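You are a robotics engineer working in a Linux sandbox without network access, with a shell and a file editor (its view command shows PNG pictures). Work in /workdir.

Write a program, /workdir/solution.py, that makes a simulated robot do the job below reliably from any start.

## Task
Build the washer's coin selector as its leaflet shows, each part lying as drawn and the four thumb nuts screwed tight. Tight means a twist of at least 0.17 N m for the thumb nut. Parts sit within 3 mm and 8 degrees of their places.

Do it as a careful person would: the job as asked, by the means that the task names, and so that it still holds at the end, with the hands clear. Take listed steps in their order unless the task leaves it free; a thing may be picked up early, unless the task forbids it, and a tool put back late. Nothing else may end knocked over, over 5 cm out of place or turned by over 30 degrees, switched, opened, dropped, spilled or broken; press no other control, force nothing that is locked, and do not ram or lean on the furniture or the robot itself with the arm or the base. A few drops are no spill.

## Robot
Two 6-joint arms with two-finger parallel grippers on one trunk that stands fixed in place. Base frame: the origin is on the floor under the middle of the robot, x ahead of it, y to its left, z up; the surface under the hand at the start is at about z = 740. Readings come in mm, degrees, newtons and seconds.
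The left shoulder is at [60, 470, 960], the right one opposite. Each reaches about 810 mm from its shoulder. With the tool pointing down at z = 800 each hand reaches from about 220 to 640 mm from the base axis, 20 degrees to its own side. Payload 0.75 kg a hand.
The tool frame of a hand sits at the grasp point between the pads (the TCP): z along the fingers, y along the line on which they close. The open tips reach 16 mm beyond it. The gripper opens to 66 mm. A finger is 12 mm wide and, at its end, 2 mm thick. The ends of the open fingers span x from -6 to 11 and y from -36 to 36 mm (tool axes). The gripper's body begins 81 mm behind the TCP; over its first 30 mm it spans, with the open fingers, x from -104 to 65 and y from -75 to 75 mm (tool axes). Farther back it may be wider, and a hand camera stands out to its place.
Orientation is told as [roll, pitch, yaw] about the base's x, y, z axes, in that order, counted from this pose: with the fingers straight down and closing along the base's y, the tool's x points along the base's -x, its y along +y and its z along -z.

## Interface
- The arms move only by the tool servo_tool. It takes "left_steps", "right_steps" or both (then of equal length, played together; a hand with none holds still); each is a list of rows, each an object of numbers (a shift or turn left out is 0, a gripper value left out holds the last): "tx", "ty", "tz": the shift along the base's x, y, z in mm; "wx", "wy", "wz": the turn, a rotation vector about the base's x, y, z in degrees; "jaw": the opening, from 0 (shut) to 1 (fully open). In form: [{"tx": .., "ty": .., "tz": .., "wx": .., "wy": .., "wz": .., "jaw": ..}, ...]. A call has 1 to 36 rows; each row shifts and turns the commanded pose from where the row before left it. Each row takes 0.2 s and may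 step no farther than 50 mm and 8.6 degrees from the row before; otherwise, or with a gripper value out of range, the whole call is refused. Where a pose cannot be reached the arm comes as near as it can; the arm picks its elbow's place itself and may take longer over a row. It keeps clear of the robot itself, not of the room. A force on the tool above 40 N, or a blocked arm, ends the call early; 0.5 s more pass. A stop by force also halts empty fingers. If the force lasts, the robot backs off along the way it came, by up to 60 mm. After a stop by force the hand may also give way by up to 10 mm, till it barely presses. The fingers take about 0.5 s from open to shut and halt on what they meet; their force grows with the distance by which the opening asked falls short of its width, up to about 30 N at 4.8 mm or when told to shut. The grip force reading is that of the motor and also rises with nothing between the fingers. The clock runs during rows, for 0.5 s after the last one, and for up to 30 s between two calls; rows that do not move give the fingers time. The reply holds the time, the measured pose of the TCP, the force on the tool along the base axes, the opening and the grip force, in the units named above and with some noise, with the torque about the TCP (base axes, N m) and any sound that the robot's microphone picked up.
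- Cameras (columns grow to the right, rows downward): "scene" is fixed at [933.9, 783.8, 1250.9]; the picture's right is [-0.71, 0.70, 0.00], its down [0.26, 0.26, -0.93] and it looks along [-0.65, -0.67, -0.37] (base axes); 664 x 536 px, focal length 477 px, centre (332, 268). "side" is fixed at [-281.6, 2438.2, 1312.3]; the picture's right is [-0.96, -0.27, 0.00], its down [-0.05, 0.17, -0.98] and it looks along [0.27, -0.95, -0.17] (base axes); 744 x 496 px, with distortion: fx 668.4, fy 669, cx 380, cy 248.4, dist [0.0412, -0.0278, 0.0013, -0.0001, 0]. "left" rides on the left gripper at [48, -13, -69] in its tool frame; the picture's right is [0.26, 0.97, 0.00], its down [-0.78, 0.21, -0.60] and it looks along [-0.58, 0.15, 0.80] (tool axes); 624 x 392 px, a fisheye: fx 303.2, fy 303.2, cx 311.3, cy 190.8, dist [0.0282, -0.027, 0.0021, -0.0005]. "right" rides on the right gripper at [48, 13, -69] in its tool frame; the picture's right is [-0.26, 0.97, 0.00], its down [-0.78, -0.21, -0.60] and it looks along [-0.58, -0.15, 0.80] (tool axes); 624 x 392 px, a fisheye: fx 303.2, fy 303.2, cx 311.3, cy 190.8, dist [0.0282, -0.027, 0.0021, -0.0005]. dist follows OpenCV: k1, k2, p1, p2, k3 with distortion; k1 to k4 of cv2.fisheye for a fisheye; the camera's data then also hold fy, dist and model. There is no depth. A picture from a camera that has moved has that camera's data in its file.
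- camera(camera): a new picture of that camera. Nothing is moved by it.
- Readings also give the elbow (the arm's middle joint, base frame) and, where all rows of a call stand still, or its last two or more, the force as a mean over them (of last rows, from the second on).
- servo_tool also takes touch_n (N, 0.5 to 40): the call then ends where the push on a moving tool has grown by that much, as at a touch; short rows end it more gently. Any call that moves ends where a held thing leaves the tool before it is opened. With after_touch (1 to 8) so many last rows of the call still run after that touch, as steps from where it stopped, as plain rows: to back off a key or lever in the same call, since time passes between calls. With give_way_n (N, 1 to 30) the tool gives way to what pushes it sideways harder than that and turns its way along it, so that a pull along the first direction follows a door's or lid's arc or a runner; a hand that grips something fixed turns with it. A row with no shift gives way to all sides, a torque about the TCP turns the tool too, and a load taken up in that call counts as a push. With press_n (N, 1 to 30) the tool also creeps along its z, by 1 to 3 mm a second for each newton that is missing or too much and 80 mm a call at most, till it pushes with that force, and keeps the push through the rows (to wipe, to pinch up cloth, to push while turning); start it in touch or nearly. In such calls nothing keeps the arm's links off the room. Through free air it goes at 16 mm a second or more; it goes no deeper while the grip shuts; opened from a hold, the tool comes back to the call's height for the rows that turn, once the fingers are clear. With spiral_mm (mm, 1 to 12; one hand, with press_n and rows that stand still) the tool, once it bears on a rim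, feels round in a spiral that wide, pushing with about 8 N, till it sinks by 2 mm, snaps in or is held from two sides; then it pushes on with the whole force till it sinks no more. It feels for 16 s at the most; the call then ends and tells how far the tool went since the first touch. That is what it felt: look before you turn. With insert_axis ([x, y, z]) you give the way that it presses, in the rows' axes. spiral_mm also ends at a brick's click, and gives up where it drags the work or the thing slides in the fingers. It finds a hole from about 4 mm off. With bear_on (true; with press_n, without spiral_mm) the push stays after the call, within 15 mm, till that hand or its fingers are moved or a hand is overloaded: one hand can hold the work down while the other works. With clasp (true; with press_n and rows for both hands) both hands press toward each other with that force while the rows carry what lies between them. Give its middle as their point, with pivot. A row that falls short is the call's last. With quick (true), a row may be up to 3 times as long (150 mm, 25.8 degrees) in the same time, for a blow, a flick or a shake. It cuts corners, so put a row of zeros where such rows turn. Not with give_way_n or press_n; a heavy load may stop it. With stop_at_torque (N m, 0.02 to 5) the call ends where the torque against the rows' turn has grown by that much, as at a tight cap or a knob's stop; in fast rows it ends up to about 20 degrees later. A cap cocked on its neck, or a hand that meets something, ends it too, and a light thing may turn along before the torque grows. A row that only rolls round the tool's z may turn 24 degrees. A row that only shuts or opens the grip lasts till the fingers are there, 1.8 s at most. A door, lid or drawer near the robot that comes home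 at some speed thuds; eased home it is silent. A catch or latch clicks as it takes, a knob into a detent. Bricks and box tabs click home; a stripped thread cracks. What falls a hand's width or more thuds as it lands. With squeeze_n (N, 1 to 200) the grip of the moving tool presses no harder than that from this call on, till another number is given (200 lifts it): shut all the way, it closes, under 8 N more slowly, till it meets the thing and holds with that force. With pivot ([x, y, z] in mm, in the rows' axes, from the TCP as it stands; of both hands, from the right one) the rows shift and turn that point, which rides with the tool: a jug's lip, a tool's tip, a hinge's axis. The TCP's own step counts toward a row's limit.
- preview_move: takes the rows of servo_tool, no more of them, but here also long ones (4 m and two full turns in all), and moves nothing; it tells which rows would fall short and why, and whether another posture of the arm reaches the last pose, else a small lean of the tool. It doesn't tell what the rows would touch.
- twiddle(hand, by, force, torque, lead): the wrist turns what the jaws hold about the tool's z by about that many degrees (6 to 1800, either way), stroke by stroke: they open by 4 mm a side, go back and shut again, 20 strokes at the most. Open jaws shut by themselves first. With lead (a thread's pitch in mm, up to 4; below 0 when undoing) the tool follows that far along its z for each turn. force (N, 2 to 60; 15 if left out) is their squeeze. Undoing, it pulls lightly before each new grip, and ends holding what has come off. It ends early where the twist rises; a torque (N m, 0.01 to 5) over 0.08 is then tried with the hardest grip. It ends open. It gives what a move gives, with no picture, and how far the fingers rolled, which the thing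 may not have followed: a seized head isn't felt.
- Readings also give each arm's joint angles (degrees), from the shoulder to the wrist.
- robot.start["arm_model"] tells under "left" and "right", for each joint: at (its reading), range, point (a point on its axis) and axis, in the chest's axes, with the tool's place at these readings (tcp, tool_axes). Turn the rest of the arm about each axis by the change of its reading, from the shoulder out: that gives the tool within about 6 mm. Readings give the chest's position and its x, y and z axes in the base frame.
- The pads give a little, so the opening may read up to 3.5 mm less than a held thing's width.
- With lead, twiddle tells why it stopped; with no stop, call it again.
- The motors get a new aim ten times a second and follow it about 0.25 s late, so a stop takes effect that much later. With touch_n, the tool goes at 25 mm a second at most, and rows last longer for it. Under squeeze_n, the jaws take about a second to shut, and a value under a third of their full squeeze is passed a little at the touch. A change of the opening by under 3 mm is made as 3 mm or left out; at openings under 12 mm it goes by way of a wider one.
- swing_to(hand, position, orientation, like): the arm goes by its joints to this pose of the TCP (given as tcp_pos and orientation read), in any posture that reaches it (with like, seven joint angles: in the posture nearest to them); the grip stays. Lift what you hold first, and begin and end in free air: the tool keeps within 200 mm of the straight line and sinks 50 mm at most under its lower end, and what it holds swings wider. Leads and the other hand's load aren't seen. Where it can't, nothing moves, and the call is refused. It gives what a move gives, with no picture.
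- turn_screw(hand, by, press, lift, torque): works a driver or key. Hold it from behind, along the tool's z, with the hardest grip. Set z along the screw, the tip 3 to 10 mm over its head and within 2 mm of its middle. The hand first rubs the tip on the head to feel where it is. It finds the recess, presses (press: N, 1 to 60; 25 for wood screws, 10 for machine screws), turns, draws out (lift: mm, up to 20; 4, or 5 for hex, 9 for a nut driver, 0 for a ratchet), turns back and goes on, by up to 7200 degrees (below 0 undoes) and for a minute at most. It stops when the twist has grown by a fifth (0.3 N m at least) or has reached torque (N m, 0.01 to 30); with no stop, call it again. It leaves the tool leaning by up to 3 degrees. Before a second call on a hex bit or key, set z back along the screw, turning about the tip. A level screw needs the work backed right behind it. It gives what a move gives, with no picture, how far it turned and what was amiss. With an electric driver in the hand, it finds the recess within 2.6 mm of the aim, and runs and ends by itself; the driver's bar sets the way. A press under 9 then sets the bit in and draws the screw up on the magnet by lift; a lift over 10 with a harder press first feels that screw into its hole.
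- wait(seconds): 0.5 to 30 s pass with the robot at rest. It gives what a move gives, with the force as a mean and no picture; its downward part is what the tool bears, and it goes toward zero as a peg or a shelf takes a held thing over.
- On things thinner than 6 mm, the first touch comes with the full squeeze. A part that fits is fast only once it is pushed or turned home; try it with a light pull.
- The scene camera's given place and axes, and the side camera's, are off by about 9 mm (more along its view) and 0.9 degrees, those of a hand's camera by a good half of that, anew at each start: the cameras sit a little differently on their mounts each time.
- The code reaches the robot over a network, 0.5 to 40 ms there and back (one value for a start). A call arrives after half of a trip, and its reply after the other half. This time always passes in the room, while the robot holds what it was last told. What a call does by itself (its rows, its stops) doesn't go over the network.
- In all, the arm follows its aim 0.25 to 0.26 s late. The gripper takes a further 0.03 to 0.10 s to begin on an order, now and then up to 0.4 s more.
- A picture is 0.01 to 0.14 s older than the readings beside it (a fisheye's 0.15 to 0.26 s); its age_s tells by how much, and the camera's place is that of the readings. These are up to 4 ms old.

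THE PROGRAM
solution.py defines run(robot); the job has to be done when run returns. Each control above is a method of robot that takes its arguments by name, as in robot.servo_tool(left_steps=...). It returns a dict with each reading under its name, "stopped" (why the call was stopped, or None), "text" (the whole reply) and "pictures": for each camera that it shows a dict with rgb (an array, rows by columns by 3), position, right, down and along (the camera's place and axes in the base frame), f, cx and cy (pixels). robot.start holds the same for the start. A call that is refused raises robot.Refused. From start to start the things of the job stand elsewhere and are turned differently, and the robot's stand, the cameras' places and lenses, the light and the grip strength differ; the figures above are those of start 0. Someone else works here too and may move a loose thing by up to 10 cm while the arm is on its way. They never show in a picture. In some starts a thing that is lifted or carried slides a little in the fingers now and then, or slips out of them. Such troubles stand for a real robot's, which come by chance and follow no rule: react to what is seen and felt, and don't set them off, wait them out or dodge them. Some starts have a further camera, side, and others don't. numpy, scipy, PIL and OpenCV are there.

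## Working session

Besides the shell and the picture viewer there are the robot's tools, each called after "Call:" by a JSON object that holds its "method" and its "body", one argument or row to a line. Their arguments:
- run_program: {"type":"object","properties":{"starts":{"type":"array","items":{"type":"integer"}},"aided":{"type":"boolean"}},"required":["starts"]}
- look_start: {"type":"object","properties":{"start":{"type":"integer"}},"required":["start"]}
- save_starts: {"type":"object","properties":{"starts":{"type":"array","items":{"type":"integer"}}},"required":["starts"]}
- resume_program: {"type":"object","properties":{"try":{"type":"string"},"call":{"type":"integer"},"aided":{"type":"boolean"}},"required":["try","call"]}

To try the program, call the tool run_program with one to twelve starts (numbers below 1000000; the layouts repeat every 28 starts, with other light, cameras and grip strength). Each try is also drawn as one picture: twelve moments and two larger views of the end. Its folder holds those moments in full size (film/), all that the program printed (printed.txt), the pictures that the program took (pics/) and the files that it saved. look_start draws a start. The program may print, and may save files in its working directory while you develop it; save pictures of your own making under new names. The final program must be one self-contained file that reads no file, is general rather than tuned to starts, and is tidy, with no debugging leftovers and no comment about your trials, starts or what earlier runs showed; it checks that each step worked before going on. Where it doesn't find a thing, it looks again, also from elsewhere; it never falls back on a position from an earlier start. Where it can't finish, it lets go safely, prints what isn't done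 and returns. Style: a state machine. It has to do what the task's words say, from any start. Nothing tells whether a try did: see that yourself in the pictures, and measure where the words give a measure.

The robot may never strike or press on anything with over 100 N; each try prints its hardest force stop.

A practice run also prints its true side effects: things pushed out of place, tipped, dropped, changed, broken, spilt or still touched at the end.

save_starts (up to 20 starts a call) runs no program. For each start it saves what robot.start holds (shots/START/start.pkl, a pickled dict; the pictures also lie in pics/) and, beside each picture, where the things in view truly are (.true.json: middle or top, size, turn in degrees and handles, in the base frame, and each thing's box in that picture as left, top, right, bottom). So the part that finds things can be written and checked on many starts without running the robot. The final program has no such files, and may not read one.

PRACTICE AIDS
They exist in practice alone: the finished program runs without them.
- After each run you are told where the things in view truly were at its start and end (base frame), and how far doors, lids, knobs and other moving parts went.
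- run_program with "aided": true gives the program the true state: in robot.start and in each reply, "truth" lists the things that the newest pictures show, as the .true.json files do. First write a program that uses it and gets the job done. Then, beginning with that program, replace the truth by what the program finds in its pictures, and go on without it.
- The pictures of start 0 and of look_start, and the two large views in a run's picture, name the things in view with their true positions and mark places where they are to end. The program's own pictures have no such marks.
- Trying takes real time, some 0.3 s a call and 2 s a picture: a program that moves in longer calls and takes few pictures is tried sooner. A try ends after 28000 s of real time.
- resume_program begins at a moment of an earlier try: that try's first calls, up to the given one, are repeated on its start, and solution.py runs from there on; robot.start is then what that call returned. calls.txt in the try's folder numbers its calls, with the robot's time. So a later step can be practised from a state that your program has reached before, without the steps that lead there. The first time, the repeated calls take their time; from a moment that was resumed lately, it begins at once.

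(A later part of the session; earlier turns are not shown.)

```bash
cd /workdir && sed -n 1,330p src/i_job.py
```

```text
# ------------------------------------------------------------------------------------------------ the job

NEAR_VIEWS = [(290, 20), (430, 20), (430, 180), (290, 180), (290, 340), (430, 340), (430, 500), (290, 500)]
FAR_VIEWS = [20, 180, 340, 500]
# Views of the plate for calibration: the tool's turn, its least lean, its distance, and the aim's offset.
PLATE_VIEWS = [(0, 0, 130, 0, 0), (80, 0, 110, 0, 0), (-80, 0, 110, 0, 0), (0, 30, 100, 0, 0), (0, -10, 80, -20, 60)]
# Tries at getting a part in: by how much it is shifted from where it seems to belong, or None for feeling round.
PECKS = [0, 0, None, 1, -1, None, 2, -2]
PITCH, TIGHT_TWIST, AMPLE_TWIST = 1.0, 0.175, 0.25


class PlateLost(Exception):
    """The plate is not where it was."""


class Screwing:
    """The work on one nut. It was last seen `offset` from its stud's known place, and `running` holds the twists that
    were read while it turned freely."""

    def __init__(self, stroke):
        self.stroke, self.offset, self.running = stroke, np.zeros(3), []
        self.early_stops = self.firm_passes = 0


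class Job:
    """The state machine. Each state is a method that returns the next state, or None at the end."""

    def __init__(self, robot):
        self.arms = [Arm(robot, side) for side in ("left", "right")]
        self.world = World(Calibration(self.arms))
        self.leads, self.last_place, self.doubts, self.is_inspected = [], None, [], False
        self.arm = self.thing = self.seat = self.move = self.stance = self.goal = self.target = self.screwing = None
        self.counts = Counter()

    def run(self, state):
        while state:
            note("==", state.__name__, getattr(getattr(self.thing, "kind", None), "name", ""), getattr(self.arm, "side", ""))  #D
            checkpoint(self, state)  #D
            try:
                state = state()
            except Slipped:
                state = self.slipped
            except Hindered as error:
                note("hindered", error)  #D
                state = self.hindered
            except PlateLost:
                state = self.find_plate

    def too_often(self, what, limit):
        self.counts[what] += 1
        return self.counts[what] > limit

    # ---- moving and looking

    def park(self, arm):
        self.steer(arm, pose(TOOL_DOWN, (300, 430 * arm.sign, 940)))

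    def steer(self, arm, T, opening=None):
        """Travels to T, by way of stops nearer to the shoulder if the straight route would graze a wall."""
        def drawn_in(T, mm):
            return shifted(T, mm * unit((arm.shoulder - T[:3, 3]) * [1, 1, 0]))

        def gap(stops):
            points = np.r_[GRIPPER_CORNERS, arm.load.corners] if arm.load else GRIPPER_CORNERS
            return min(self.world.wall_gap(carry(arm.pose_at(joints), points)) for joints in arm.route(stops))

        ways = [[T]] + [[drawn_in(arm.tool, mm), drawn_in(T, mm), T] for mm in (50, 100)]
        arm.travel(*(ways[0] if self.world.mat is None else max(ways, key=lambda stops: min(round(gap(stops)), 15))), opening=opening)

    def go(self, arm, T, opening=None):
        for other in self.arms:
            if other is not arm and other.tool[1, 3] * other.sign < 380:
                self.park(other)
        self.arm = arm
        self.steer(arm, T, opening)

    def look(self):
        return self.arm.look(self.world.blockers())

    def come_down(self, T):
        return self.arm.come_down(T, self.world.blockers())

    def view(self, arm, target, distance, turn=0.0, least_lean=-15):
        self.go(arm, viewpoint(arm, np.asarray(target, float), distance, turn, least_lean), None if arm.load else FULL_OPENING)
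        return self.look()

    def nearest_arm(self, place):
        return min(self.arms, key=lambda arm: np.linalg.norm(arm.shoulder - place))

    def sight_plate(self, picture):
        """Finds the plate in a near picture and learns from it. Returns its pose as this posture of the arm has it."""
        world = self.world
        prior = stiffness([0.3, 0.3, 0.6], [1.5, 1.5, 0.7])
        fit = fit_pose(PLATE, [picture], picture.best_shift(PLATE, world.plate, 6)[1], prior, expected=world.plate)
        if fit.score < 0.45:
            moved = search_plate(picture, world.plate, 6, 10)
            fit = moved if moved.score > fit.score + 0.04 else fit
        step = step_between(world.plate, fit.T)
        note("  sight", fit.score, fit.count, step)  #D
        keep("plate", picture, [("plate", fit.T)])  #D
        if fit.score < 0.38:
            raise PlateLost
        if np.linalg.norm(step[3:5]) > 3 or abs(step[2]) > 1.5:
            world.calibration.loosen()
        world.calibration.add(picture, fit)
        return picture.arm.pose_at(picture.joints) @ inverse(picture.tool) @ fit.T

    def on_plate(self, picture):
        """The picture, told in the frame of the plate that it shows."""
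        back = inverse(self.sight_plate(picture))
        picture.locate()
        return picture.placed(back @ picture.camera, [(shape, back @ T, margin) for shape, T, margin in picture.blockers])

    def side_view(self, seat, pictures):
        """One more picture of a seat, from a direction as unlike those of the others as the arm allows."""
        arm, target = self.arm, (self.world.plate @ seat)[:3, 3]
        known = [self.world.plate[:3, :3] @ (picture.eye - seat[:3, 3]) for picture in pictures]
        tools = [viewpoint(arm, target, 80, turn, lean) for turn in (-70, 0, 70) for lean in (0, 20)]
        self.go(arm, max(tools, key=lambda tool: min(angle((tool @ arm.mount)[:3, 3] - target, way) for way in known)))
        return self.on_plate(self.look())

    def sight_load(self, picture):
        """Finds how the part lies in the fingers, also if it has slid. Returns whether it was seen."""
        load, tool = picture.arm.load, picture.tool
        kind = load.thing.kind

        def fitted(T, looseness):
            prior = stiffness([1.0, 2.0 * looseness, 1.0], [1.2 * looseness, 0.15, looseness], tool[:3, :3])
            return fit_pose(kind.shape, [picture], tool @ T, prior, (5, 3, 2))

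        fit = fitted(load.anchor, 1.0)
        if fit.score < 0.5:
            starts = [shifted(turned(load.anchor, [0, tip, skew], PAD), [x, 0, z]) for tip in range(-30, 31, 10)
                      for skew in ([0] if kind.is_round else [0, -8, 8]) for x in range(-6, 7, 3) for z in range(-4, 9, 4)]
            starts.sort(key=lambda T: -picture.best_shift(kind.shape, tool @ T, 4)[0])
            slid = max((fitted(T, 2.0) for T in starts[:8]), key=lambda fit: fit.score)
            note("! slid?", fit.score, slid.score, step_between(load.anchor, inverse(tool) @ slid.T))  #D
            if slid.score > max(fit.score + 0.12, 0.55):
                fit, load.anchor = slid, inverse(tool) @ slid.T
        note("  load", fit.score, fit.weakest, step_between(load.anchor, inverse(tool) @ fit.T), (inverse(tool) @ fit.T)[:3, 3])  #D
        keep("load", picture, [(kind, fit.T)])  #D
        if fit.score > 0.4:
            load.T = inverse(tool) @ fit.T
        picture.blockers.append((kind.shape, tool @ load.T, 1.0))
        return fit.score > 0.4

    def aim(self, picture):
        """From a picture of the load and the plate: the tool's pose at which the load would be in its seat."""
        self.sight_load(picture)
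        return self.sight_plate(picture) @ self.goal @ inverse(self.arm.load.T)

    def let_go(self, opening):
        """Opens the fingers and draws them back; flatly at first if one lies under the part, so as not to lift it."""
        arm = self.arm
        arm.load = None
        arm.set_opening(opening)
        up, slope = way_up(arm.tool), abs(arm.tool[2, 1])
        clear = shifted(arm.tool, 24 * unit(up - 0.55 * slope ** 2 * EZ))
        path = arm.line(clear, 6.0) + arm.line(shifted(clear, (HOVER - 24 + 20 * slope) * up), 8.0, clear)
        arm.follow(path, FULL_OPENING, at_end=True)

    # ---- states: taking stock

    def survey(self):
        """Looks over the bench, calibrates both arms on the plate, and finds the parts."""
        world, pictures = self.world, []
        if self.too_often("survey", 3):
            return self.finish
        shift = 25 * (self.counts["survey"] - 1)
        for arm in self.arms:
            taken = [self.view(arm, (x + shift, (y + shift) * arm.sign, MAT), 170) for x, y in NEAR_VIEWS]
            if not find_mount(arm, taken):
                return self.survey
            pictures += taken
        guess = max((guess_plate(picture.locate()) for picture in pictures if abs(picture.eye[1]) < 330), key=lambda found: found[0])[1]
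        far = []
        for arm in sorted(self.arms, key=lambda arm: -arm.sign * guess[1, 3]):
            for turn, lean, distance, x, y in PLATE_VIEWS:
                picture = self.view(arm, guess[:3, 3] + [x, y * arm.sign, 0], distance, turn, lean)
                is_first = not world.calibration.counts[arm.side]
                fit = search_plate(picture, guess_plate(picture)[1] if is_first else guess, 8 if is_first else 4, 12)
                note("  plate", fit.score, fit.count, step_between(guess, fit.T))  #D
                if fit.score > 0.45:
                    world.calibration.add(picture, fit)
                    guess = world.plate
            if world.calibration.counts[arm.side] < 3:
                return self.survey
            far += [self.view(arm, (guess[0, 3] + 110, y * arm.sign, MAT), 170, 0, 10) for y in FAR_VIEWS]
        pictures = [picture.locate() for picture in pictures + far]
        world.mat = find_mat(world.plate, pictures)
        if world.mat is None:
            return self.survey
        world.leaflet = find_leaflet(world.mat, [picture for picture in pictures[-len(far):] if abs(picture.eye[1]) < 300])
        for picture in pictures:
            picture.blockers += world.blockers()
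        self.leads = take_stock(world, pictures)
        return self.choose

    def search(self):
        """Looks for a missing part: round where it was last, closely at doubtful finds, then all over the bench."""
        world = self.world
        self.leads = [lead for lead in self.leads if world.missing(lead.kind) and not world.explains(lead.T[:3, 3])]
        if self.last_place is not None:
            place, self.last_place = self.last_place, None
            pictures = [self.view(self.nearest_arm(place), place, 150, turn) for turn in (0, 60, -60)]
            self.leads += take_stock(world, pictures, with_plate=world.plate_depth(place) > -20)
        elif self.leads:
            place = max(self.leads, key=lambda lead: lead.score).T[:3, 3]
            take_stock(world, [self.view(self.nearest_arm(place), place, 85, turn) for turn in (-30, 30)], near=place)
            self.leads = [lead for lead in self.leads if np.linalg.norm(lead.T[:3, 3] - place) > 25]
        elif not any(map(world.missing, KINDS)):
            return self.choose
        elif self.too_often("sweep", 4):
            return self.finish
        else:
            turn = 35 * (-1) ** self.counts["sweep"]
            spots = level_grid(world.mat, np.arange(-480, 481, 160), (-130, 10, 150)).reshape(-1, 3)
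            pictures = [self.view(self.nearest_arm(spot), spot, 170, turn) for spot in spots]
            self.leads = take_stock(world, pictures, with_plate=self.counts["sweep"] > 1)
        return self.choose

    def find_plate(self):
        """Finds the plate again after it has moved."""
        world = self.world
        if self.too_often("plate lost", 8):
            return self.finish
        for turn in (0, 50, -50):
            picture = self.view(self.arm, world.plate[:3, 3], 140, turn).locate()
            rough = max((search_plate(picture, guess, 8, 12) for guess in (world.plate, guess_plate(picture)[1])),
                        key=lambda fit: fit.score)
            fit = fit_pose(PLATE, [picture.locate(world.fitted_blockers(rough.T))], rough.T, stiffness(3, 10))
            note("  plate", fit.score, fit.count, step_between(world.plate, fit.T))  #D
            if fit.score > 0.42:
                world.calibration.loosen()
                world.calibration.add(picture, fit)
                return self.carry if self.arm.load else self.choose
        return self.find_plate

    # ---- states: moving a part

    def choose(self):
        """Takes up the leaflet's next open step, and plans a part's next move."""
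        world = self.world
        if self.doubts:
            self.thing = self.doubts[-1]
            place = world.pose_of(self.thing)[:3, 3]
            arm = self.nearest_arm(place)
            self.go(arm, viewpoint(arm, place, 70))
            return self.check
        for self.thing in world.slack_nuts():
            return self.start_nut
        if self.last_place is not None or any(world.missing(lead.kind) for lead in self.leads):
            return self.search
        kinds = next((step for step in LEAFLET_STEPS if any(map(world.open_seats, step))), [])
        if kinds in ([], [COVER]) and not self.is_inspected:
            return self.inspect
        for thing in [thing for thing in world.things if thing.seat is None and thing.kind not in kinds]:
            if not self.too_often(("vetted", thing), 3):
                if gets_hemmed_in(world, self.arms, thing) and self.plan_aside(thing):
                    return self.approach
                self.counts["vetted", thing] += 3
        for kind in kinds:
            if world.missing(kind):
                return self.search
            for self.thing, self.seat in pairings(world, self.arms, kind):
                self.move = plan_move(world, self.arms, self.thing, self.seat, 5.0 * (1 + self.counts["relay", id(self.seat)]))
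                if self.move:
                    note("  plan", kind.name, self.move.arm.side, "cost", self.move.cost, "seat" if self.move.to_seat else "relay", "leans", lean_of(self.move.pick.tool), lean_of(self.move.place.tool), "width", self.move.hold.grip.width, self.thing.T[:3, 3])  #D
                    return self.finish if self.too_often(("approach", id(self.seat)), 30) else self.approach
        return self.make_way if kinds else self.finish

    def plan_aside(self, thing):
        """Plans to lay a part elsewhere before its turn. Returns whether there is a way."""
        self.thing, self.seat = thing, self.world.open_seats(thing.kind)[0]
        self.move = plan_relay(self.world, self.arms, thing)
        note("! aside", thing.kind.name, thing.T[:3, 3], self.move and self.move.cost)  #D
        return self.move is not None

    def make_way(self):
        """There is no way to take the part: looks at it anew, and if that does not help, takes a neighbour away."""
        world, thing = self.world, self.thing
        note("! no plan", thing.kind.name, thing.T[:3, 3], angle(thing.T[:3, 2], EZ))  #D
        if self.too_often(("no way", thing.kind), 5):
            return self.finish
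        if self.counts["no way", thing.kind] % 2 == 0:
            neighbours = [other for other in world.things if other is not thing and other.seat is None]
            for other in sorted(neighbours, key=lambda other: np.linalg.norm(other.T[:3, 3] - thing.T[:3, 3])):
                if overlap(world, thing, other, 40) and self.plan_aside(other):
                    return self.approach
        self.leads.append(thing)
        world.things.remove(thing)
        return self.search

    def approach(self):
        """Hovers over the part and makes sure that it lies as planned."""
        thing, pick = self.thing, self.move.pick
        self.go(self.move.arm, shifted(pick.tool, HOVER * way_up(pick.tool)), min(pick.opening + 16, FULL_OPENING))
        picture = self.look()
        seen = find_again(self.world, thing, picture)
        note("  seen", seen.score, step_between(thing.T, nearest_twin(thing.kind, seen.T, thing.T)))  #D
        keep("seen", picture, [(thing.kind, seen.T)])  #D
        if seen.score < 0.4:
            return self.lose()
        change = self.correct(seen.T)
        leeway = 16 if strain(self.arm, pick.tool) < NO_WAY else 3
        return self.line_up if np.linalg.norm(change[:3]) < 10 and np.linalg.norm(change[3:]) < leeway else self.choose

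    def correct(self, T):
        """Takes T as the part's pose, and lets the planned pick follow. Returns the change."""
        kind, old = self.thing.kind, self.thing.T
        new = nearest_twin(kind, levelled(kind, T), old)
        self.thing.T, self.move.pick.tool = new, new @ inverse(old) @ self.move.pick.tool
        return step_between(old, new)

    def lose(self):
        self.world.things.remove(self.thing)
        self.last_place = np.r_[self.thing.T[:2, 3], MAT]
        return self.choose

    def sight_part(self, picture):
        """Corrects the part's pose from a picture taken just over it. Returns whether it is still seen there."""
        thing, shape = self.thing, self.thing.kind.shape
        start = picture.best_shift(shape, thing.T, 8)[1]
        fit = fit_pose(shape, [picture], start, stiffness([1.5, 1.5, 4], [2, 2, 1.2]), (4, 3, 2), thing.T)
        note("  near", fit.score, fit.weakest, step_between(thing.T, fit.T))  #D
        keep("near", picture, [(thing.kind, fit.T)])  #D
        if fit.score < max(0.3, 0.55 * thing.score):
            return False
```

```bash
cd /workdir && sed -n 330,640p src/i_job.py; cat harness.py; cat x.py; cat mock.py | head -60
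```

```text
            return False
        thing.score = max(thing.score, fit.score)
        self.correct(fit.T)
        return True

    def line_up(self):
        """Lines the open fingers up just over the part, and goes straight down round it."""
        arm, thing, pick = self.arm, self.thing, self.move.pick
        tips, up = carry(pick.tool, fingers(round(pick.opening)).corners)[:, 2].min(), way_up(pick.tool)
        above = up * (carry(thing.T, thing.kind.shape.corners)[:, 2].max() + 3 - tips) / up[2]
        arm.follow(arm.line(shifted(pick.tool, above + 8 * up), 8.0), pick.opening)
        thing.score = 0.0
        for _ in range(3):
            if not self.sight_part(self.come_down(shifted(pick.tool, above))):
                return self.give_up_hold
            if arm.miss(shifted(pick.tool, above), 0.6) < 2.0:
                break
        arm.dip(pick.tool)
        return self.grasp

    def grasp(self):
        """Shuts the fingers once they stand well round the part, lifts it and checks that it is held."""
        arm, thing, pick, grip = self.arm, self.thing, self.move.pick, self.move.hold.grip
        is_seen = self.sight_part(self.look())
        note("  dipped", arm.miss(pick.tool, 0.6), step_between(pick.tool, arm.tool))  #D
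        for _ in range(2):
            if is_seen and arm.miss(pick.tool, 0.6) > 2.5:
                is_seen = self.sight_part(self.come_down(pick.tool))
        if not is_seen or arm.miss(pick.tool, 0.6) > 4.0 or arm.tool[2, 3] > pick.tool[2, 3] + 5:
            return self.give_up_hold
        before = arm.tool  #D
        arm.shut()
        note("  grip", arm.opening, "of", grip.width, arm.reply[arm.side + "_finger_force"], step_between(before, arm.tool))  #D
        if not -4 < arm.opening - grip.width < 2.5:
            return self.give_up_hold
        thing.T = nearest_twin(thing.kind, thing.T, arm.tool @ inverse(self.move.hold.tool))
        arm.load = Load(thing, grip, pinched(thing.kind, grip, inverse(arm.tool) @ thing.T))
        self.counts["peck"] = self.counts["balked"] = self.counts["lay"] = 0
        arm.rise(30)
        self.sight_load(self.look())
        arm.load.anchor = arm.load.T
        return self.carry

    def give_up_hold(self):
        note("! give up hold")  #D
        self.thing.failed_holds.append(self.move.hold)
        self.arm.trim = None
        self.let_go(self.move.pick.opening)
        return self.choose

    def carry(self):
        """Plans where the part goes, as it now lies in the fingers."""
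        world, arm, thing = self.world, self.arm, self.thing
        held = arm.load.T
        self.stance = self.move.to_seat and seat_site(world, arm, thing, [Hold(arm.load.grip, inverse(held))], self.seat).best(0, 60)
        if not self.stance:
            return self.set_down
        self.goal = inverse(world.plate) @ self.stance.tool @ held
        self.go(arm, shifted(self.stance.tool, (thing.kind.catch + 14) * EZ))
        self.target = self.aim(self.look())
        return self.carry if self.has_pivoted(held) and not self.too_often("peck", len(PECKS)) else self.insert

    def set_down(self):
        """Lays the part on the mat; failing that, back where it was; failing that, below the fingers."""
        world, arm, thing = self.world, self.arm, self.thing
        hold, part = Hold(arm.load.grip, inverse(arm.load.T)), arm.tool @ arm.load.T
        self.counts["relay", id(self.seat)] += 1
        self.stance = None
        if not self.too_often("lay", 1):
            poses, costs = resting_places(world, self.arms, thing, self.seat)
            self.stance = poses and floor_site(world, arm, thing, [hold], poses, costs).best(0, NO_WAY)
        below = pose(part[:3, :3], [*part[:2, 3], resting_height(thing.kind, part[:3, :3], float(world.floor(part[:3, 3])))])
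        self.stance = self.stance or Stance((thing.T if self.counts["lay"] < 3 else below) @ hold.tool, hold.grip.width + 8, 0.0)
        T = self.stance.tool
        self.go(arm, shifted(T, 12 * EZ))
        self.come_down(shifted(T, 3 * EZ))
        arm.lower(shifted(T, -EZ), 1.5)
        part = arm.tool @ arm.load.T
        thing.T, thing.times_laid = settled(thing.kind, part, float(world.floor(part[:3, 3]))), thing.times_laid + 1
        self.let_go(self.stance.opening)
        return self.choose

    def insert(self):
        """Lines the part up just over its pins, studs or pocket, and tries whether it goes in."""
        arm, kind = self.arm, self.thing.kind
        if self.too_often("peck", len(PECKS)):
            self.thing.failed_holds.append(self.move.hold)
            return self.set_down
        shift, held = PECKS[self.counts["peck"] - 1], arm.load.T
        offset = (shift or 0) * unit(np.cross(arm.tool[:3, 1], EZ)) + kind.catch * EZ
        for tolerance in (0.5, 0.5, 0.6, 0.7, 0.9):
            self.target = self.aim(self.come_down(shifted(self.target, offset + 2.5 * EZ)))
            if self.has_pivoted(held):
                return self.carry
            if arm.miss(shifted(self.target, offset + 2.5 * EZ)) < tolerance:
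                break
        dip = min(6.5, kind.catch + 0.5)
        entered = shifted(self.target, offset - dip * EZ)
        feels = shift is None and kind.catch <= PIN_TOP
        for attempt in (lambda: arm.dip(entered), arm.feel_for_hole if feels else lambda: arm.lower(entered, 2.0)):
            attempt()
            is_in, way_home = self.has_entered(dip - 2.3)
            if is_in:
                self.target = pose(entered[:3, :3], arm.tool[:3, 3] + way_home)
                return self.put_home
            if self.has_pivoted(held):
                return self.carry
        arm.rise(8 + max(0.0, kind.catch + way_home[2] - 2))
        return self.insert

    def has_pivoted(self, held):
        return np.linalg.norm(step_between(held, self.arm.load.T)[:3]) > 6

    def has_entered(self, least_depth):
        """Looks whether the load has gone so far down on what takes it. Returns that, and its way to the seat."""
        arm = self.arm
        target = self.aim(self.look())
        part, home = arm.tool @ arm.load.T, target @ arm.load.T
        way = (home - part)[:3, 3]
        depth, tilt = self.thing.kind.catch + way[2], angle(part[:3, 2], home[:3, 2])
        is_in = depth > least_depth and np.linalg.norm(way[:2]) < np.clip(1.9 + 0.6 * depth, 3.2, 6) and tilt < 12
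        note("  peck" if self.counts["peck"] == 1 and is_in else "! peck", self.counts["peck"], is_in, -way, "depth", depth, "of", least_depth, "tilt", tilt)  #D
        return is_in, way

    def put_home(self):
        """Slides the part down into its seat and lets go, unless it has come off what takes it."""
        arm, kind = self.arm, self.thing.kind
        arm.lower(shifted(self.target, kind.short_of_seat * EZ), 3.0)
        note("  home", step_between(self.target, arm.tool))  #D
        if not self.has_entered(min(kind.catch - 2.5, 4.5))[0]:
            return self.carry
        self.thing.seat, self.is_inspected = self.seat, False
        self.doubts.append(self.thing)
        self.let_go(self.stance.opening)
        return self.check

    def check(self):
        """Looks from several sides whether a part sits in its seat. If not, it counts as loose again."""
        world, thing = self.world, self.thing
        pictures = [self.on_plate(self.look())]
        for _ in range(3):
            pictures.append(self.side_view(thing.seat, pictures))
            found = find_at_seat(world, thing, pictures)
            note("  CHECK", thing.kind.name, len(pictures), found.score, step_between(thing.seat, found.T))  #D
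            [keep("check", picture, [(thing.kind, found.T)]) for picture in pictures[-2 + (len(pictures) > 2):]]  #D
            if is_home(thing, found):
                break
        self.doubts.remove(thing)
        thing.is_tight &= is_home(thing, found)
        if is_home(thing, found):
            height = found.T[2, 3] - thing.seat[2, 3]
            thing.height = height if abs(height - thing.height) > 3.5 else thing.height
            return self.choose
        note("! not home")  #D
        thing.seat, thing.T, thing.height = None, world.plate @ found.T, thing.kind.short_of_seat
        return self.choose if found.score > 0.42 else self.lose()

    def inspect(self):
        """Before the cover goes on, and at the end: looks whether what was fitted still sits."""
        world, pictures = self.world, []
        for arm in self.arms:
            target = world.plate[:3, 3] + 45 * arm.sign * EY
            pictures += [self.on_plate(self.view(arm, target, 105, turn, lean)) for turn, lean in ((-50, 0), (50, 15))]
        for thing in world.uncovered():
            if thing.seat is not None:
                found = find_at_seat(world, thing, pictures)
                note("  INSPECT", thing.kind.name, found.score, step_between(thing.seat, found.T))  #D
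                self.doubts += [] if is_home(thing, found) else [thing]
        self.is_inspected = True
        return self.choose

    # ---- states: screwing a nut down

    def start_nut(self):
        """Plans the strokes that turn the nut."""
        self.screwing = Screwing(plan_stroke(self.world, self.arms, self.thing))
        if not self.screwing.stroke or self.too_often(("start nut", id(self.thing.seat)), 6):
            return self.finish
        note("! stroke", self.screwing.stroke.arm.side, self.screwing.stroke.span, lean_of(self.screwing.stroke.tool))  #D
        return self.turn_nut

    def grip_nut(self):
        """Shuts the fingers on the nut's rim. Returns the nut's middle, or None if it is not there."""
        world, nut, screwing, arm = self.world, self.thing, self.screwing, self.screwing.stroke.arm
        rise = np.clip(nut.height, 0, NUT.short_of_seat) * EZ
        middle, T = shifted(world.pose_of(nut), rise), shifted(world.plate @ screwing.stroke.tool, rise + 0.5 * EZ)
        self.go(arm, shifted(T, screwing.offset + 14 * EZ), Stroke.OPENING)
        for _ in range(4):
            picture = arm.come_down(shifted(T, screwing.offset), world.blockers(without=nut))
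            expected = shifted(middle, screwing.offset)
            start = along_ray(picture, picture.best_shift(NUT.shape, expected, 6)[1], middle[2, 3])
            fit = fit_pose(NUT.shape, [picture], start, stiffness(0.5, [2, 2, 0.4]), (4, 3, 2), expected)
            note("  nut", fit.score, fit.T[:3, 3] - middle[:3, 3], "height", nut.height)  #D
            keep("nut", picture, [(NUT, fit.T)])  #D
            screwing.offset = (fit.T - middle)[:3, 3] * [1, 1, 0]
            if fit.score < 0.25 or np.linalg.norm(screwing.offset) > 8:
                return None
            if arm.miss(shifted(T, screwing.offset)) < 1.3:
                break
        arm.shut()
        note("  nutgrip", arm.opening, arm.reply[arm.side + "_finger_force"], step_between(shifted(T, screwing.offset), arm.tool))  #D
        return middle[:3, 3] + screwing.offset if 21 < arm.opening < 27 else None

    def release_nut(self):
        if self.arm.opening < 20:
            self.arm.relax()
            self.arm.rise(20)
        self.arm.set_opening(Stroke.OPENING)

    def doubt_nut(self):
        note("! doubt nut", self.thing.height)  #D
        self.doubts.append(self.thing)
        self.release_nut()
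        return self.choose

    def turn_nut(self):
        """Turns the nut down by one stroke. It is seated when it gets stiff near the end of its thread."""
        nut, screwing, middle = self.thing, self.screwing, self.grip_nut()
        arm = self.arm
        if middle is None or screwing.early_stops > 3:
            return self.doubt_nut
        nut.height -= PITCH * max(8, arm.screw(arm.tool, middle, np.arange(8, screwing.stroke.span + 1, 8), 0.12)) / 360
        is_stiff = bool(arm.reply["stopped"])
        note("  turned", nut.height, "twist", arm.twist, "open", arm.opening, arm.reply[arm.side + "_force"])  #D
        screwing.running += [] if is_stiff or nut.height < 0.5 else [arm.twist]
        screwing.early_stops += is_stiff
        self.release_nut()
        return self.nip_up if nut.height < (2.5 if is_stiff else -0.4) else self.turn_nut

    def nip_up(self):
        """Turns the nut on in small steps and reads the twist, until that is ample or the fingers have slipped."""
        nut, screwing, middle = self.thing, self.screwing, self.grip_nut()
        arm = self.arm
        if middle is None:
            return self.doubt_nut
        start, friction, twists = arm.tool, np.median(screwing.running + [0.07]), []
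        for turn in np.arange(2.5, 46, 2.5):
            arm.screw(start, middle, [turn], 1.0)
            twists.append(arm.twist - friction)
            if sum(twist > AMPLE_TWIST for twist in twists) > 1 or arm.opening < 20:
                break
        note("! nip", nut.height, "friction", friction, "max", max(twists))  #D
        note("  twists", np.array(twists), arm.opening)  #D
        self.release_nut()
        screwing.firm_passes += sum(twist > TIGHT_TWIST for twist in twists) > 1
        if screwing.firm_passes > 1:
            nut.is_tight, nut.height, self.is_inspected = True, 0.0, False
            arm.rise(30)
            return self.choose
        if self.too_often(("nip up", id(nut.seat)), 12):
            return self.finish
        if max(twists) > 0.1:
            return self.nip_up
        nut.height = max(nut.height, 0.5)
        return self.turn_nut

    # ---- states: troubles and the end

    def slipped(self):
        """The part has fallen: it is looked for below the fingers."""
        arm = self.arm
        note("! slipped")  #D
        self.thing.T, arm.load = arm.tool @ arm.load.T, None
        arm.rise(30)
        return self.lose()

    def hindered(self):
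        """Backs away from what stopped the arm, and goes on in another way if that was not the first time."""
        arm = self.arm
        if self.too_often("hindered", 25):
            return self.finish
        arm.relax()
        if not arm.load and arm.opening < Stroke.OPENING - 2:
            arm.set_opening(arm.opening + 6)
        arm.rise(25)
        if self.counts["hindered"] > 18 or self.counts["finish"]:
            return self.finish
        if self.move:
            self.thing.failed_holds.append(self.move.hold)
        if arm.load:
            return self.set_down if self.too_often("balked", 1) else self.carry
        return self.survey if self.world.mat is None else self.choose

    def finish(self):
        """Lays down what is held, takes the hands away and tells what is not done."""
        world = self.world
        if not self.too_often("finish", 5):
            if self.arm and self.arm.load:
                self.set_down()
            for arm in sorted(self.arms, key=lambda arm: arm is not self.arm):
                self.park(arm)
        undone = [f"{kind.name} not fitted" for kind in KINDS for _ in world.open_seats(kind)]
        undone += ["nut not tight" for _ in world.slack_nuts()]
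        print("Not done: " + ", ".join(undone) if undone else "The coin selector is built.")


def run(robot):
    job = Job(robot)
    job.run(job.survey)


# ================================================================ development harness
import pickle, time, traceback
np.set_printoptions(precision=2, suppress=True, linewidth=220)
_log = []; _notes = []; _t0 = time.time(); _calls = [0]
def note(*a):
    line = f"[{_calls[0]}] " + " ".join(f"{x:.2f}" if isinstance(x, (float, np.floating)) else str(x) for x in a)
    if not _notes: _notes.append(open("notes.txt", "w"))
    _notes[0].write(line + "\n"); _notes[0].flush()
def keep(tag, picture, items=()):
    _log.append(("keep", tag, _calls[0], picture.data.get("call"), picture.camera, picture.blockers[0][1], getattr(picture, "opening", 66.0), [(getattr(k, "name", k), T) for k, T in items]))
class Spy:
    def __init__(self, robot): self._r = robot; self.start = robot.start; self.Refused = robot.Refused; self.truth = {}
    def __getattr__(self, name):
        f = getattr(self._r, name)
        def call(**k):
            if _calls[0] >= globals().get("LIMIT", 1500): raise SystemExit("call limit")
            r = f(**k); _calls[0] += 1
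            q = {a: b for a, b in r.items() if a != "pictures"}
            for cam, p in (r.get("pictures") or {}).items():
                p["call"] = _calls[0]
                q["pic"] = {**p, "rgb": cv2.imencode(".jpg", p["rgb"], [cv2.IMWRITE_JPEG_QUALITY, 97, cv2.IMWRITE_JPEG_SAMPLING_FACTOR, cv2.IMWRITE_JPEG_SAMPLING_FACTOR_444])[1]}
            _log.append((name, _calls[0], k, q))
            extra = [l for l in r["text"].split("\n") if not l.startswith(("left_", "right_", "time_s", "chest", "head pan")) and "joints allow" not in l and "stops so far" not in l]
            if name != "camera" and (extra or r["stopped"]): note("   >>", name, " | ".join(extra)[:400])
            return r
        return call
_states = {}
_shared = {id(o): n for n, o in [((k.name, "kind"), k) for k in KINDS] + [((k.name, "seat", i), T) for k in KINDS for i, T in enumerate(k.seats)]}
_shared_back = dict([((k.name, "kind"), k) for k in KINDS] + [((k.name, "seat", i), T) for k in KINDS for i, T in enumerate(k.seats)])
_CL = ("Job", "Arm", "World", "Calibration", "Thing", "Load", "Move", "Hold", "Stance", "Grip", "Screwing", "Stroke")
import io
class _P(pickle.Pickler):
    def persistent_id(self, o):
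        if isinstance(o, Spy): return ("robot",)
        if isinstance(o, type) and o.__name__ in _CL: return ("class", o.__name__)
        if isinstance(o, dict) and "pictures" in o: return ("reply", {a: b for a, b in o.items() if a != "pictures"})
        return _shared.get(id(o))
def checkpoint(job, state):
    f = io.BytesIO(); _P(f).dump((job, state.__name__)); _states[_calls[0]] = f.getvalue()
def restore(blob, robot):
    class U(pickle.Unpickler):
        def persistent_load(self, p): return robot if p[0] == "robot" else globals()[p[1]] if p[0] == "class" else p[1] if p[0] == "reply" else _shared_back[p]
    return U(io.BytesIO(blob)).load()
_run = run
if "RESUME" in globals():
    def _run(robot):
        job, name = restore(pickle.load(open(f"/workdir/runs/{RESUME[0]}/states.pkl", "rb"))[RESUME[1]], robot); _calls[0] = RESUME[1]
        resumed(job, robot) if "resumed" in globals() else job.run(getattr(job, name))
def run(robot):
    try: _run(Spy(robot))
    except SystemExit as e: note("stop", e)
    except BaseException:
        note(traceback.format_exc()); print(traceback.format_exc()[-700:])
    finally:
        pickle.dump(_log, open("log.pkl", "wb")); pickle.dump(_states, open("states.pkl", "wb")); import resource; print("MB", resource.getrusage(0).ru_maxrss // 1024, end=" "); print(f"calls {_calls[0]} real {time.time() - _t0:.0f} cpu {time.process_time():.0f}")
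LIMIT=2600
"""logic test: perfect arm, faked fits, random troubles"""
import t8,sys,random
from t8 import *
import dev
G=dev.__dict__
class Mock:
    class Refused(Exception): pass
    def __init__(s,n):
        s.start=Still(n).start;s.T={h:reading_pose(s.start,h) for h in('left','right')};s.w=dict(left=66.,right=66.);s.n=0;s.turn={}
    def true(s,h):
        sh=np.array([60,470*(1 if h=='left' else -1),960.]);q=backward(sh,s.T[h])
        return forward(sh,q-usual_lead(q,[a for a in s.job.arms if a.side==h][0].ways))[0]
    def reply(s,stopped=None):
        s.n+=1;r=dict(stopped=stopped,text='')
        for h in s.T:
            T=s.true(h);r.update({h+'_tcp_pos':T[:3,3],h+'_orientation':Rotation.from_matrix(T[:3,:3]@TOOL_DOWN).as_euler('xyz',degrees=True),h+'_grip_width':s.w[h],h+'_finger_force':20,h+'_joint angles':[0]*7,h+'_force':[0,0,0],h+'_wrist_torque':T[:3,2]*-(.35 if s.job.thing and s.job.thing.height<.2 else .06)})
        return r
    def swing_to(s,hand,position,orientation,like):
        s.T[hand]=pose(Rotation.from_euler('xyz',orientation,degrees=True).as_matrix()@TOOL_DOWN,position);return s.reply()
    def servo_tool(s,**k):
        h='left' if 'left_steps' in k else 'right';j=s.job
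        for row in k[h+'_steps']:
            st=np.array([row.get(a,0.) for a in Arm.ROW_KEYS]);assert np.linalg.norm(st[3:])<=50 and np.linalg.norm(st[:3])<=24;s.T[h]=nudged(s.T[h],st)
            if 'jaw' in row: s.w[h]=row['jaw']*66 or (23.5 if j.thing.seat is not None else j.move.hold.grip.width)
        if random.random()<P/10 and j.arm.load: s.w[h]=0
        return s.reply('force' if random.random()<P/40 or k.get('stop_at_torque')==.12 and j.thing.height<.3 else None)
    def camera(s,camera):
        a=[a for a in s.job.arms if a.side==camera][0];C=s.true(camera)@a.given_mount;s.n+=1
        return dict(pictures={camera:{**s.start['pictures'][camera],'position':C[:3,3],'right':C[:3,0],'down':C[:3,1],'along':C[:3,2]}})
P=float(sys.argv[1])
def fake(shape,pics,T,weights,spans=(),expected=None):
    T=T if expected is None else expected
    return Fit(T,.8 if random.random()>P else .1,.8,100,np.eye(6)*.01)
G['fit_pose']=fake;Picture.best_shift=lambda s,shape,T,span:(.8,T);G['likeness']=lambda k,p,f:f.score;time.sleep=lambda t:0
G['search_plate']=lambda p,g,*a:fake(0,0,job.world.plate,0);G['guess_plate']=lambda p:(1,job.world.plate)
def stock(w,pics,near=None,with_plate=False):
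    odd_map(w,pics,with_plate)
    for k in KINDS:
        if w.missing(k): sp=free_spots(w,job.arms,Thing(k,np.eye(4)))[0];w.things.append(Thing(k,pose(spin(-90*EZ),sp+EZ*k.half_height),.8))
    return []
G['take_stock']=stock
lines=[];G['note']=lambda *a:lines.append(' '.join(str(x) for x in a))
for n in map(int,sys.argv[2:]):
    random.seed(n);r=Mock(n);job=r.job=Job(r);w,_=full(n);w.calibration.arms=job.arms;job.world=w;w.calibration.add=lambda *a:0;job.arm=job.arms[0];t0=time.time()
    stock(w,[]);stock(w,[]);job.run(job.choose);print(n,r.n,round(time.time()-t0),Counter(l.split()[1] for l in lines if l[:2] in('==','! ')));lines.clear()
```

```bash
cd /workdir && awk 'length>120' solution.py | wc -l; awk 'length>130' solution.py | wc -l; awk 'length>120 {print FILENAME":"FNR": "$0}' src/*.py | grep -v '#D$'; sed -n '/^def overlap/,$p' src/h_finding.py
```

```text
52
13
src/b_models.py:57: WHITE, STEEL, DARK = [(-90, 270), (0, 0.38), (0.45, 1)], [(-90, 45), (0, 0.8), (0.15, 1)], [(-90, 115), (0, 0.55), (0, 0.6)]
src/b_models.py:66:                  [seat(-33, 28, 7, -14)], PIN_TOP, bar_grips(EY, 12, (0, -12, 12, -22, 22)) + bar_grips(EZ, 14, [0]), HALF_TURNS,
src/b_models.py:68: ANVIL = Kind("anvil", STEEL, Shape([block(0, 0, 14, 22, -7, 7, radius=0.5, spacing=1.3)], is_polished=True), [seat(82, 12, 7)],
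src/b_models.py:74:                      + [Grip((2.95 * side, -6.55, 0), (-24 * side, 13, 0), 22.9, 0.3, True) for side in (1, -1)], [180 * EY])
src/b_models.py:83:              bar_grips(EY, 8, (3, -8)) + [Grip((0, 0, 0), EX, 58, 14.0), Grip((0, 0, 0), EZ, 14)], FLIP, holes=[(21, 0)])
src/b_models.py:92:            drilled([Cylinder(0, 0, 12.85, -2.4, 6.5, 1.2), Cylinder(0, 0, 7.5, -6.5, -2.4, 0.6)], [(0, 0)], 6.0, -6.5, 6.5),
src/b_models.py:100:              [seat(0, 0, 27)], STUD_TOP - 16, bar_grips(EY, 12, (0, -12, 12), 4) + [Grip((0, 0, 4), EX, 50, 0.3)], [180 * EZ], holes=STUDS)
src/b_models.py:131:     marks += [painted(rectangle(*label), 0, 2.7) for label in ((-47.4, 62.2, 26.6, 8.3), (-45, -61, 30, 8), (45, -61, 30, 8))]
src/b_models.py:156: BODY_SOLIDS = [Solid([(x, side * y, z) for x, y in ((-26, 74), (12, 74), (-36, 25), (27, 25)) for side in (1, -1) for z in (-78, -103)])]
src/b_models.py:162: GRIPPER_SKIN = np.vstack([(solid.corners[:, None] + solid.corners)[np.triu_indices(len(solid.corners))] / 2 for solid in BODY_SOLIDS])
src/b_models.py:186:             marks.append(edge_samples(*on_finger([a + 0.05 * (b - a), a + 0.85 * (b - a)], side, opening), EX, EX, 0, spacing))
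src/c_vision.py:164:                 J = np.c_[np.radians(np.cross(points - T[:3, 3], slopes)), slopes, silhouette * np.linalg.norm(slopes, axis=1)]
src/c_vision.py:178:         result = Fit(T, float(agree @ worth / worth.sum()), float((agree @ shares / (shares.sum(0) + 0.5)).min()), len(J),
src/d_arm.py:36:     bend = np.arccos(np.clip((x * x + y * y + z * z - UPPER_ARM ** 2 - FOREARM ** 2) / (2 * UPPER_ARM * FOREARM), -1, 1))
src/d_arm.py:50:     return pose(Rotation.from_matrix(np.array([data["right"], data["down"], data["along"]]).T).as_matrix(), data["position"])
src/d_arm.py:78:         self.camera, self.blockers = self.tool @ self.arm.mount, [(fingers(round(self.opening)), self.tool, 1.0), *others]
src/d_arm.py:166:             count = int(max(np.linalg.norm(step[:3]) / (23.5 if only_rolls else 8.5), np.linalg.norm(step[3:]) / step_mm)) + 1
src/e_calibration.py:8:     mean = Picture({**pictures[0].data, "rgb": np.mean([p.rgb for p in pictures], axis=0, dtype=np.float32)}, arm.given_mount)
src/e_calibration.py:11:     cores = mean.project(np.array([3, opening / 2 + 3, -5]) * np.c_[np.ones(len(points)), np.sign(points[:, 1]), np.ones(len(points))])
src/e_calibration.py:86:         self.information = self.prior = np.diag(np.array([0.05, 0.05, 20, 100, 100, 1.0] + self.ARM_SPREAD * len(arms)) ** -2)
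src/e_calibration.py:111:             J[:, first:first + 12] = lever(seen[:3, 3] - flange[:3, 3]) @ np.c_[slopes, np.kron(np.eye(2), flange[:3, :3])]
src/f_world.py:31:     return np.vstack(rims + [(rim[::2] + solid.middle) / 2 + (rim[::2] - solid.middle) * EZ / 2 for rim, solid in zip(rims, solids)])
src/f_world.py:35:     return np.stack(np.meshgrid(np.linspace(-width / 2, width / 2, 25), np.linspace(-depth / 2, depth / 2, 18), [z]), -1).reshape(-1, 3)
src/f_world.py:165:         clouds = (carry(self.pose_of(thing), body_cloud(thing.kind) if thing.seat is None else cloud_of(thing.kind.shape))
src/g_plans.py:25:         for margin, comfortable in ((-9.2 - dip, 7), (dip + 135, 10), (bend - 18, 18), (150 - bend, 10), (pitch - 15, 14),
src/g_plans.py:193:         all_costs.append(costs + 0.7 * (slant / 12) ** 2 + NO_WAY * (slant > 0) * ((heights[2] < heights[1]) | (lean_of(tools) < slant)))
src/g_plans.py:278:                 for spot in spots for R in (spin(EZ * (turn + heading(world.mat[:, 0]))) @ aligning(up, EZ) for turn in turns)]
src/g_plans.py:304:         return cheapest_move(world, arms, thing, lambda arm, holds: floor_site(world, arm, thing, holds, poses, costs + relay_cost),
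src/g_plans.py:317:         direct = cheapest_move(world, arms, thing, lambda arm, holds: seat_site(world, arm, thing, holds, seat), True, 40)
src/g_plans.py:327:         move = cheapest_move(world, arms, thing, lambda arm, holds: pick_site(world, arm, thing, holds, T), False, LAST_RESORT)
src/g_plans.py:348:             turns = [spin(EZ * (heading(middle - arm.shoulder) + turn)) @ spin(-EY * lean) @ TOOL_DOWN for turn in range(144, -145, -8)]
src/g_plans.py:368:     return [(things[i], seats[j]) for i, j in sorted(np.ndindex(costs.shape), key=lambda pair: (pair not in best, costs[pair]))]
src/h_finding.py:15:     best = max((fit_pose(MAT_GREEN, views, guess, prior, (24, 16, 10, 6, 4)) for guess in guesses), key=lambda fit: fit.score)
src/h_finding.py:25:     best = max((fit_pose(LEAFLET, pictures, guess, prior, (28, 16, 8, 4, 2)) for guess in guesses), key=lambda fit: fit.score)
src/h_finding.py:51:         odd = np.where(on_green, np.maximum(np.minimum(odd, unlike_mat), np.minimum(unlike_mat, 1 - greenness(rgb) / 0.04)), odd)
src/h_finding.py:62:     fixed = [(shape, T, 3.0) for shape, T in world.walls()] + [(BATTENS, world.mat, 3.0), (PLATE_BLOCK, world.plate, 4.0)]
src/h_finding.py:96:         return [(floor, level) for floor in ((PLATE_TOP + 16, PLATE_TOP + STUD_TOP - 2) if world.plate_depth(place) > 0 else (MAT + 14, MAT))]
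src/h_finding.py:134:     fits = [fit_pose(kind.shape, [picture], T @ like, lying_prior(world, kind, T), (4, 3, 2)) for like in kind.lookalikes]
src/h_finding.py:151:     paled = (value > 0.6) & (saturation < 0.5) & (hue & (value < 0.85) if tint in (DARK, WHITE, STEEL) else hue | (value > 0.97))
src/h_finding.py:157:     inner = carry(fit.T, np.vstack([(cloud_of(solid)[::3] - solid.middle) * 0.7 + solid.middle for solid in kind.shape.solids]))
src/h_finding.py:196:     same = max([near(thing.T)] + [near(thing.T @ over, 0.03) for over in thing.kind.turnovers], key=lambda found: found.score)
src/h_finding.py:210:     starts, prior = [(shifted(seat, rise * EZ), 0.04 * (rise <= kind.short_of_seat)) for rise in rises], stiffness(3, 2.5)
src/i_job.py:70:         arm.travel(*(ways[0] if self.world.mat is None else max(ways, key=lambda stops: min(round(gap(stops)), 15))), opening=opening)
src/i_job.py:86:         self.go(arm, viewpoint(arm, np.asarray(target, float), distance, turn, least_lean), None if arm.load else FULL_OPENING)
src/i_job.py:114:         return picture.placed(back @ picture.camera, [(shape, back @ T, margin) for shape, T, margin in picture.blockers])
src/i_job.py:136:                       for skew in ([0] if kind.is_round else [0, -8, 8]) for x in range(-6, 7, 3) for z in range(-4, 9, 4)]
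src/i_job.py:177:         guess = max((guess_plate(picture.locate()) for picture in pictures if abs(picture.eye[1]) < 330), key=lambda found: found[0])[1]
src/i_job.py:195:         world.leaflet = find_leaflet(world.mat, [picture for picture in pictures[-len(far):] if abs(picture.eye[1]) < 300])
src/i_job.py:268:                 self.move = plan_move(world, self.arms, self.thing, self.seat, 5.0 * (1 + self.counts["relay", id(self.seat)]))
src/i_job.py:384:         self.stance = self.move.to_seat and seat_site(world, arm, thing, [Hold(arm.load.grip, inverse(held))], self.seat).best(0, 60)
src/i_job.py:401:         below = pose(part[:3, :3], [*part[:2, 3], resting_height(thing.kind, part[:3, :3], float(world.floor(part[:3, 3])))])
src/i_job.py:402:         self.stance = self.stance or Stance((thing.T if self.counts["lay"] < 3 else below) @ hold.tool, hold.grip.width + 8, 0.0)
def overlap(world, a, b, gap=0.0):
    """Whether two parts come nearer to each other than the gap."""
    A, B = world.pose_of(a), world.pose_of(b)
    return np.linalg.norm(A[:3, 3] - B[:3, 3]) < a.kind.shape.reach + b.kind.shape.reach + gap and \
        a.kind.shape.distance(carry(inverse(A) @ B, cloud_of(b.kind.shape))).min() < gap


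# The anvil's plain outline is matched by many things, and the clear cover's faint one is never matched well.
ALLOWANCES = {ANVIL: -0.08, COVER: 0.08}


def take_stock(world, pictures, near=None, with_plate=False):
    """Adds the missing parts that the pictures show to the world. Returns the finds that are too doubtful for that."""
    def accept(things, least):
        for thing in sorted(things, key=lambda thing: -thing.score):
            if (thing.score > least and world.missing(thing.kind) and not world.explains(thing.T[:3, 3], 5)
                    and not any(overlap(world, thing, other, -1.0) for other in world.things)):
                world.things.append(thing)
                thing.T = world.likeliest_twin(thing.kind, thing.T)
                note("  found", thing.kind.name, thing.score, thing.T[:3, 3], "tilt", angle(thing.T[:3, 2], EZ))  #D

    places = [place for place in odd_places(*odd_map(world, pictures, with_plate)) if world.wall_gap(place) > 4]
    if near is not None:
        places = [place for place in places if 8 < np.linalg.norm(place - near) < 40] + [near]
    finds, disc = [], level_grid(np.eye(4), *[np.arange(-10, 11, 2.0)] * 2)
    for place in places:
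        views = best_views(pictures, place, 3)
        if views and not world.explains(place):
            kinds = [kind for kind in KINDS if world.missing(kind)
                     and max(tinted(kind.tint, view.colours(view.project(place + disc))) for view in views) > 0.12]
            things = [recognise(world, kind, views, place) for kind in kinds]
            things = [thing for thing in things if world.wall_gap(thing.T[:3, 3]) > 4]
            for thing in things:
                thing.score += ALLOWANCES.get(thing.kind, 0.0)
            accept(things, 0.72)
            finds += things
    note("  finds", *[f"{t.kind.name} {t.score:.2f} {t.T[:2, 3].round()};" for t in sorted(finds, key=lambda t: -t.score) if t not in world.things][:8])  #D
    accept(finds, 0.6 if near is None else 0.45)
    return [thing for thing in finds if thing.score > 0.25 and thing not in world.things]
```

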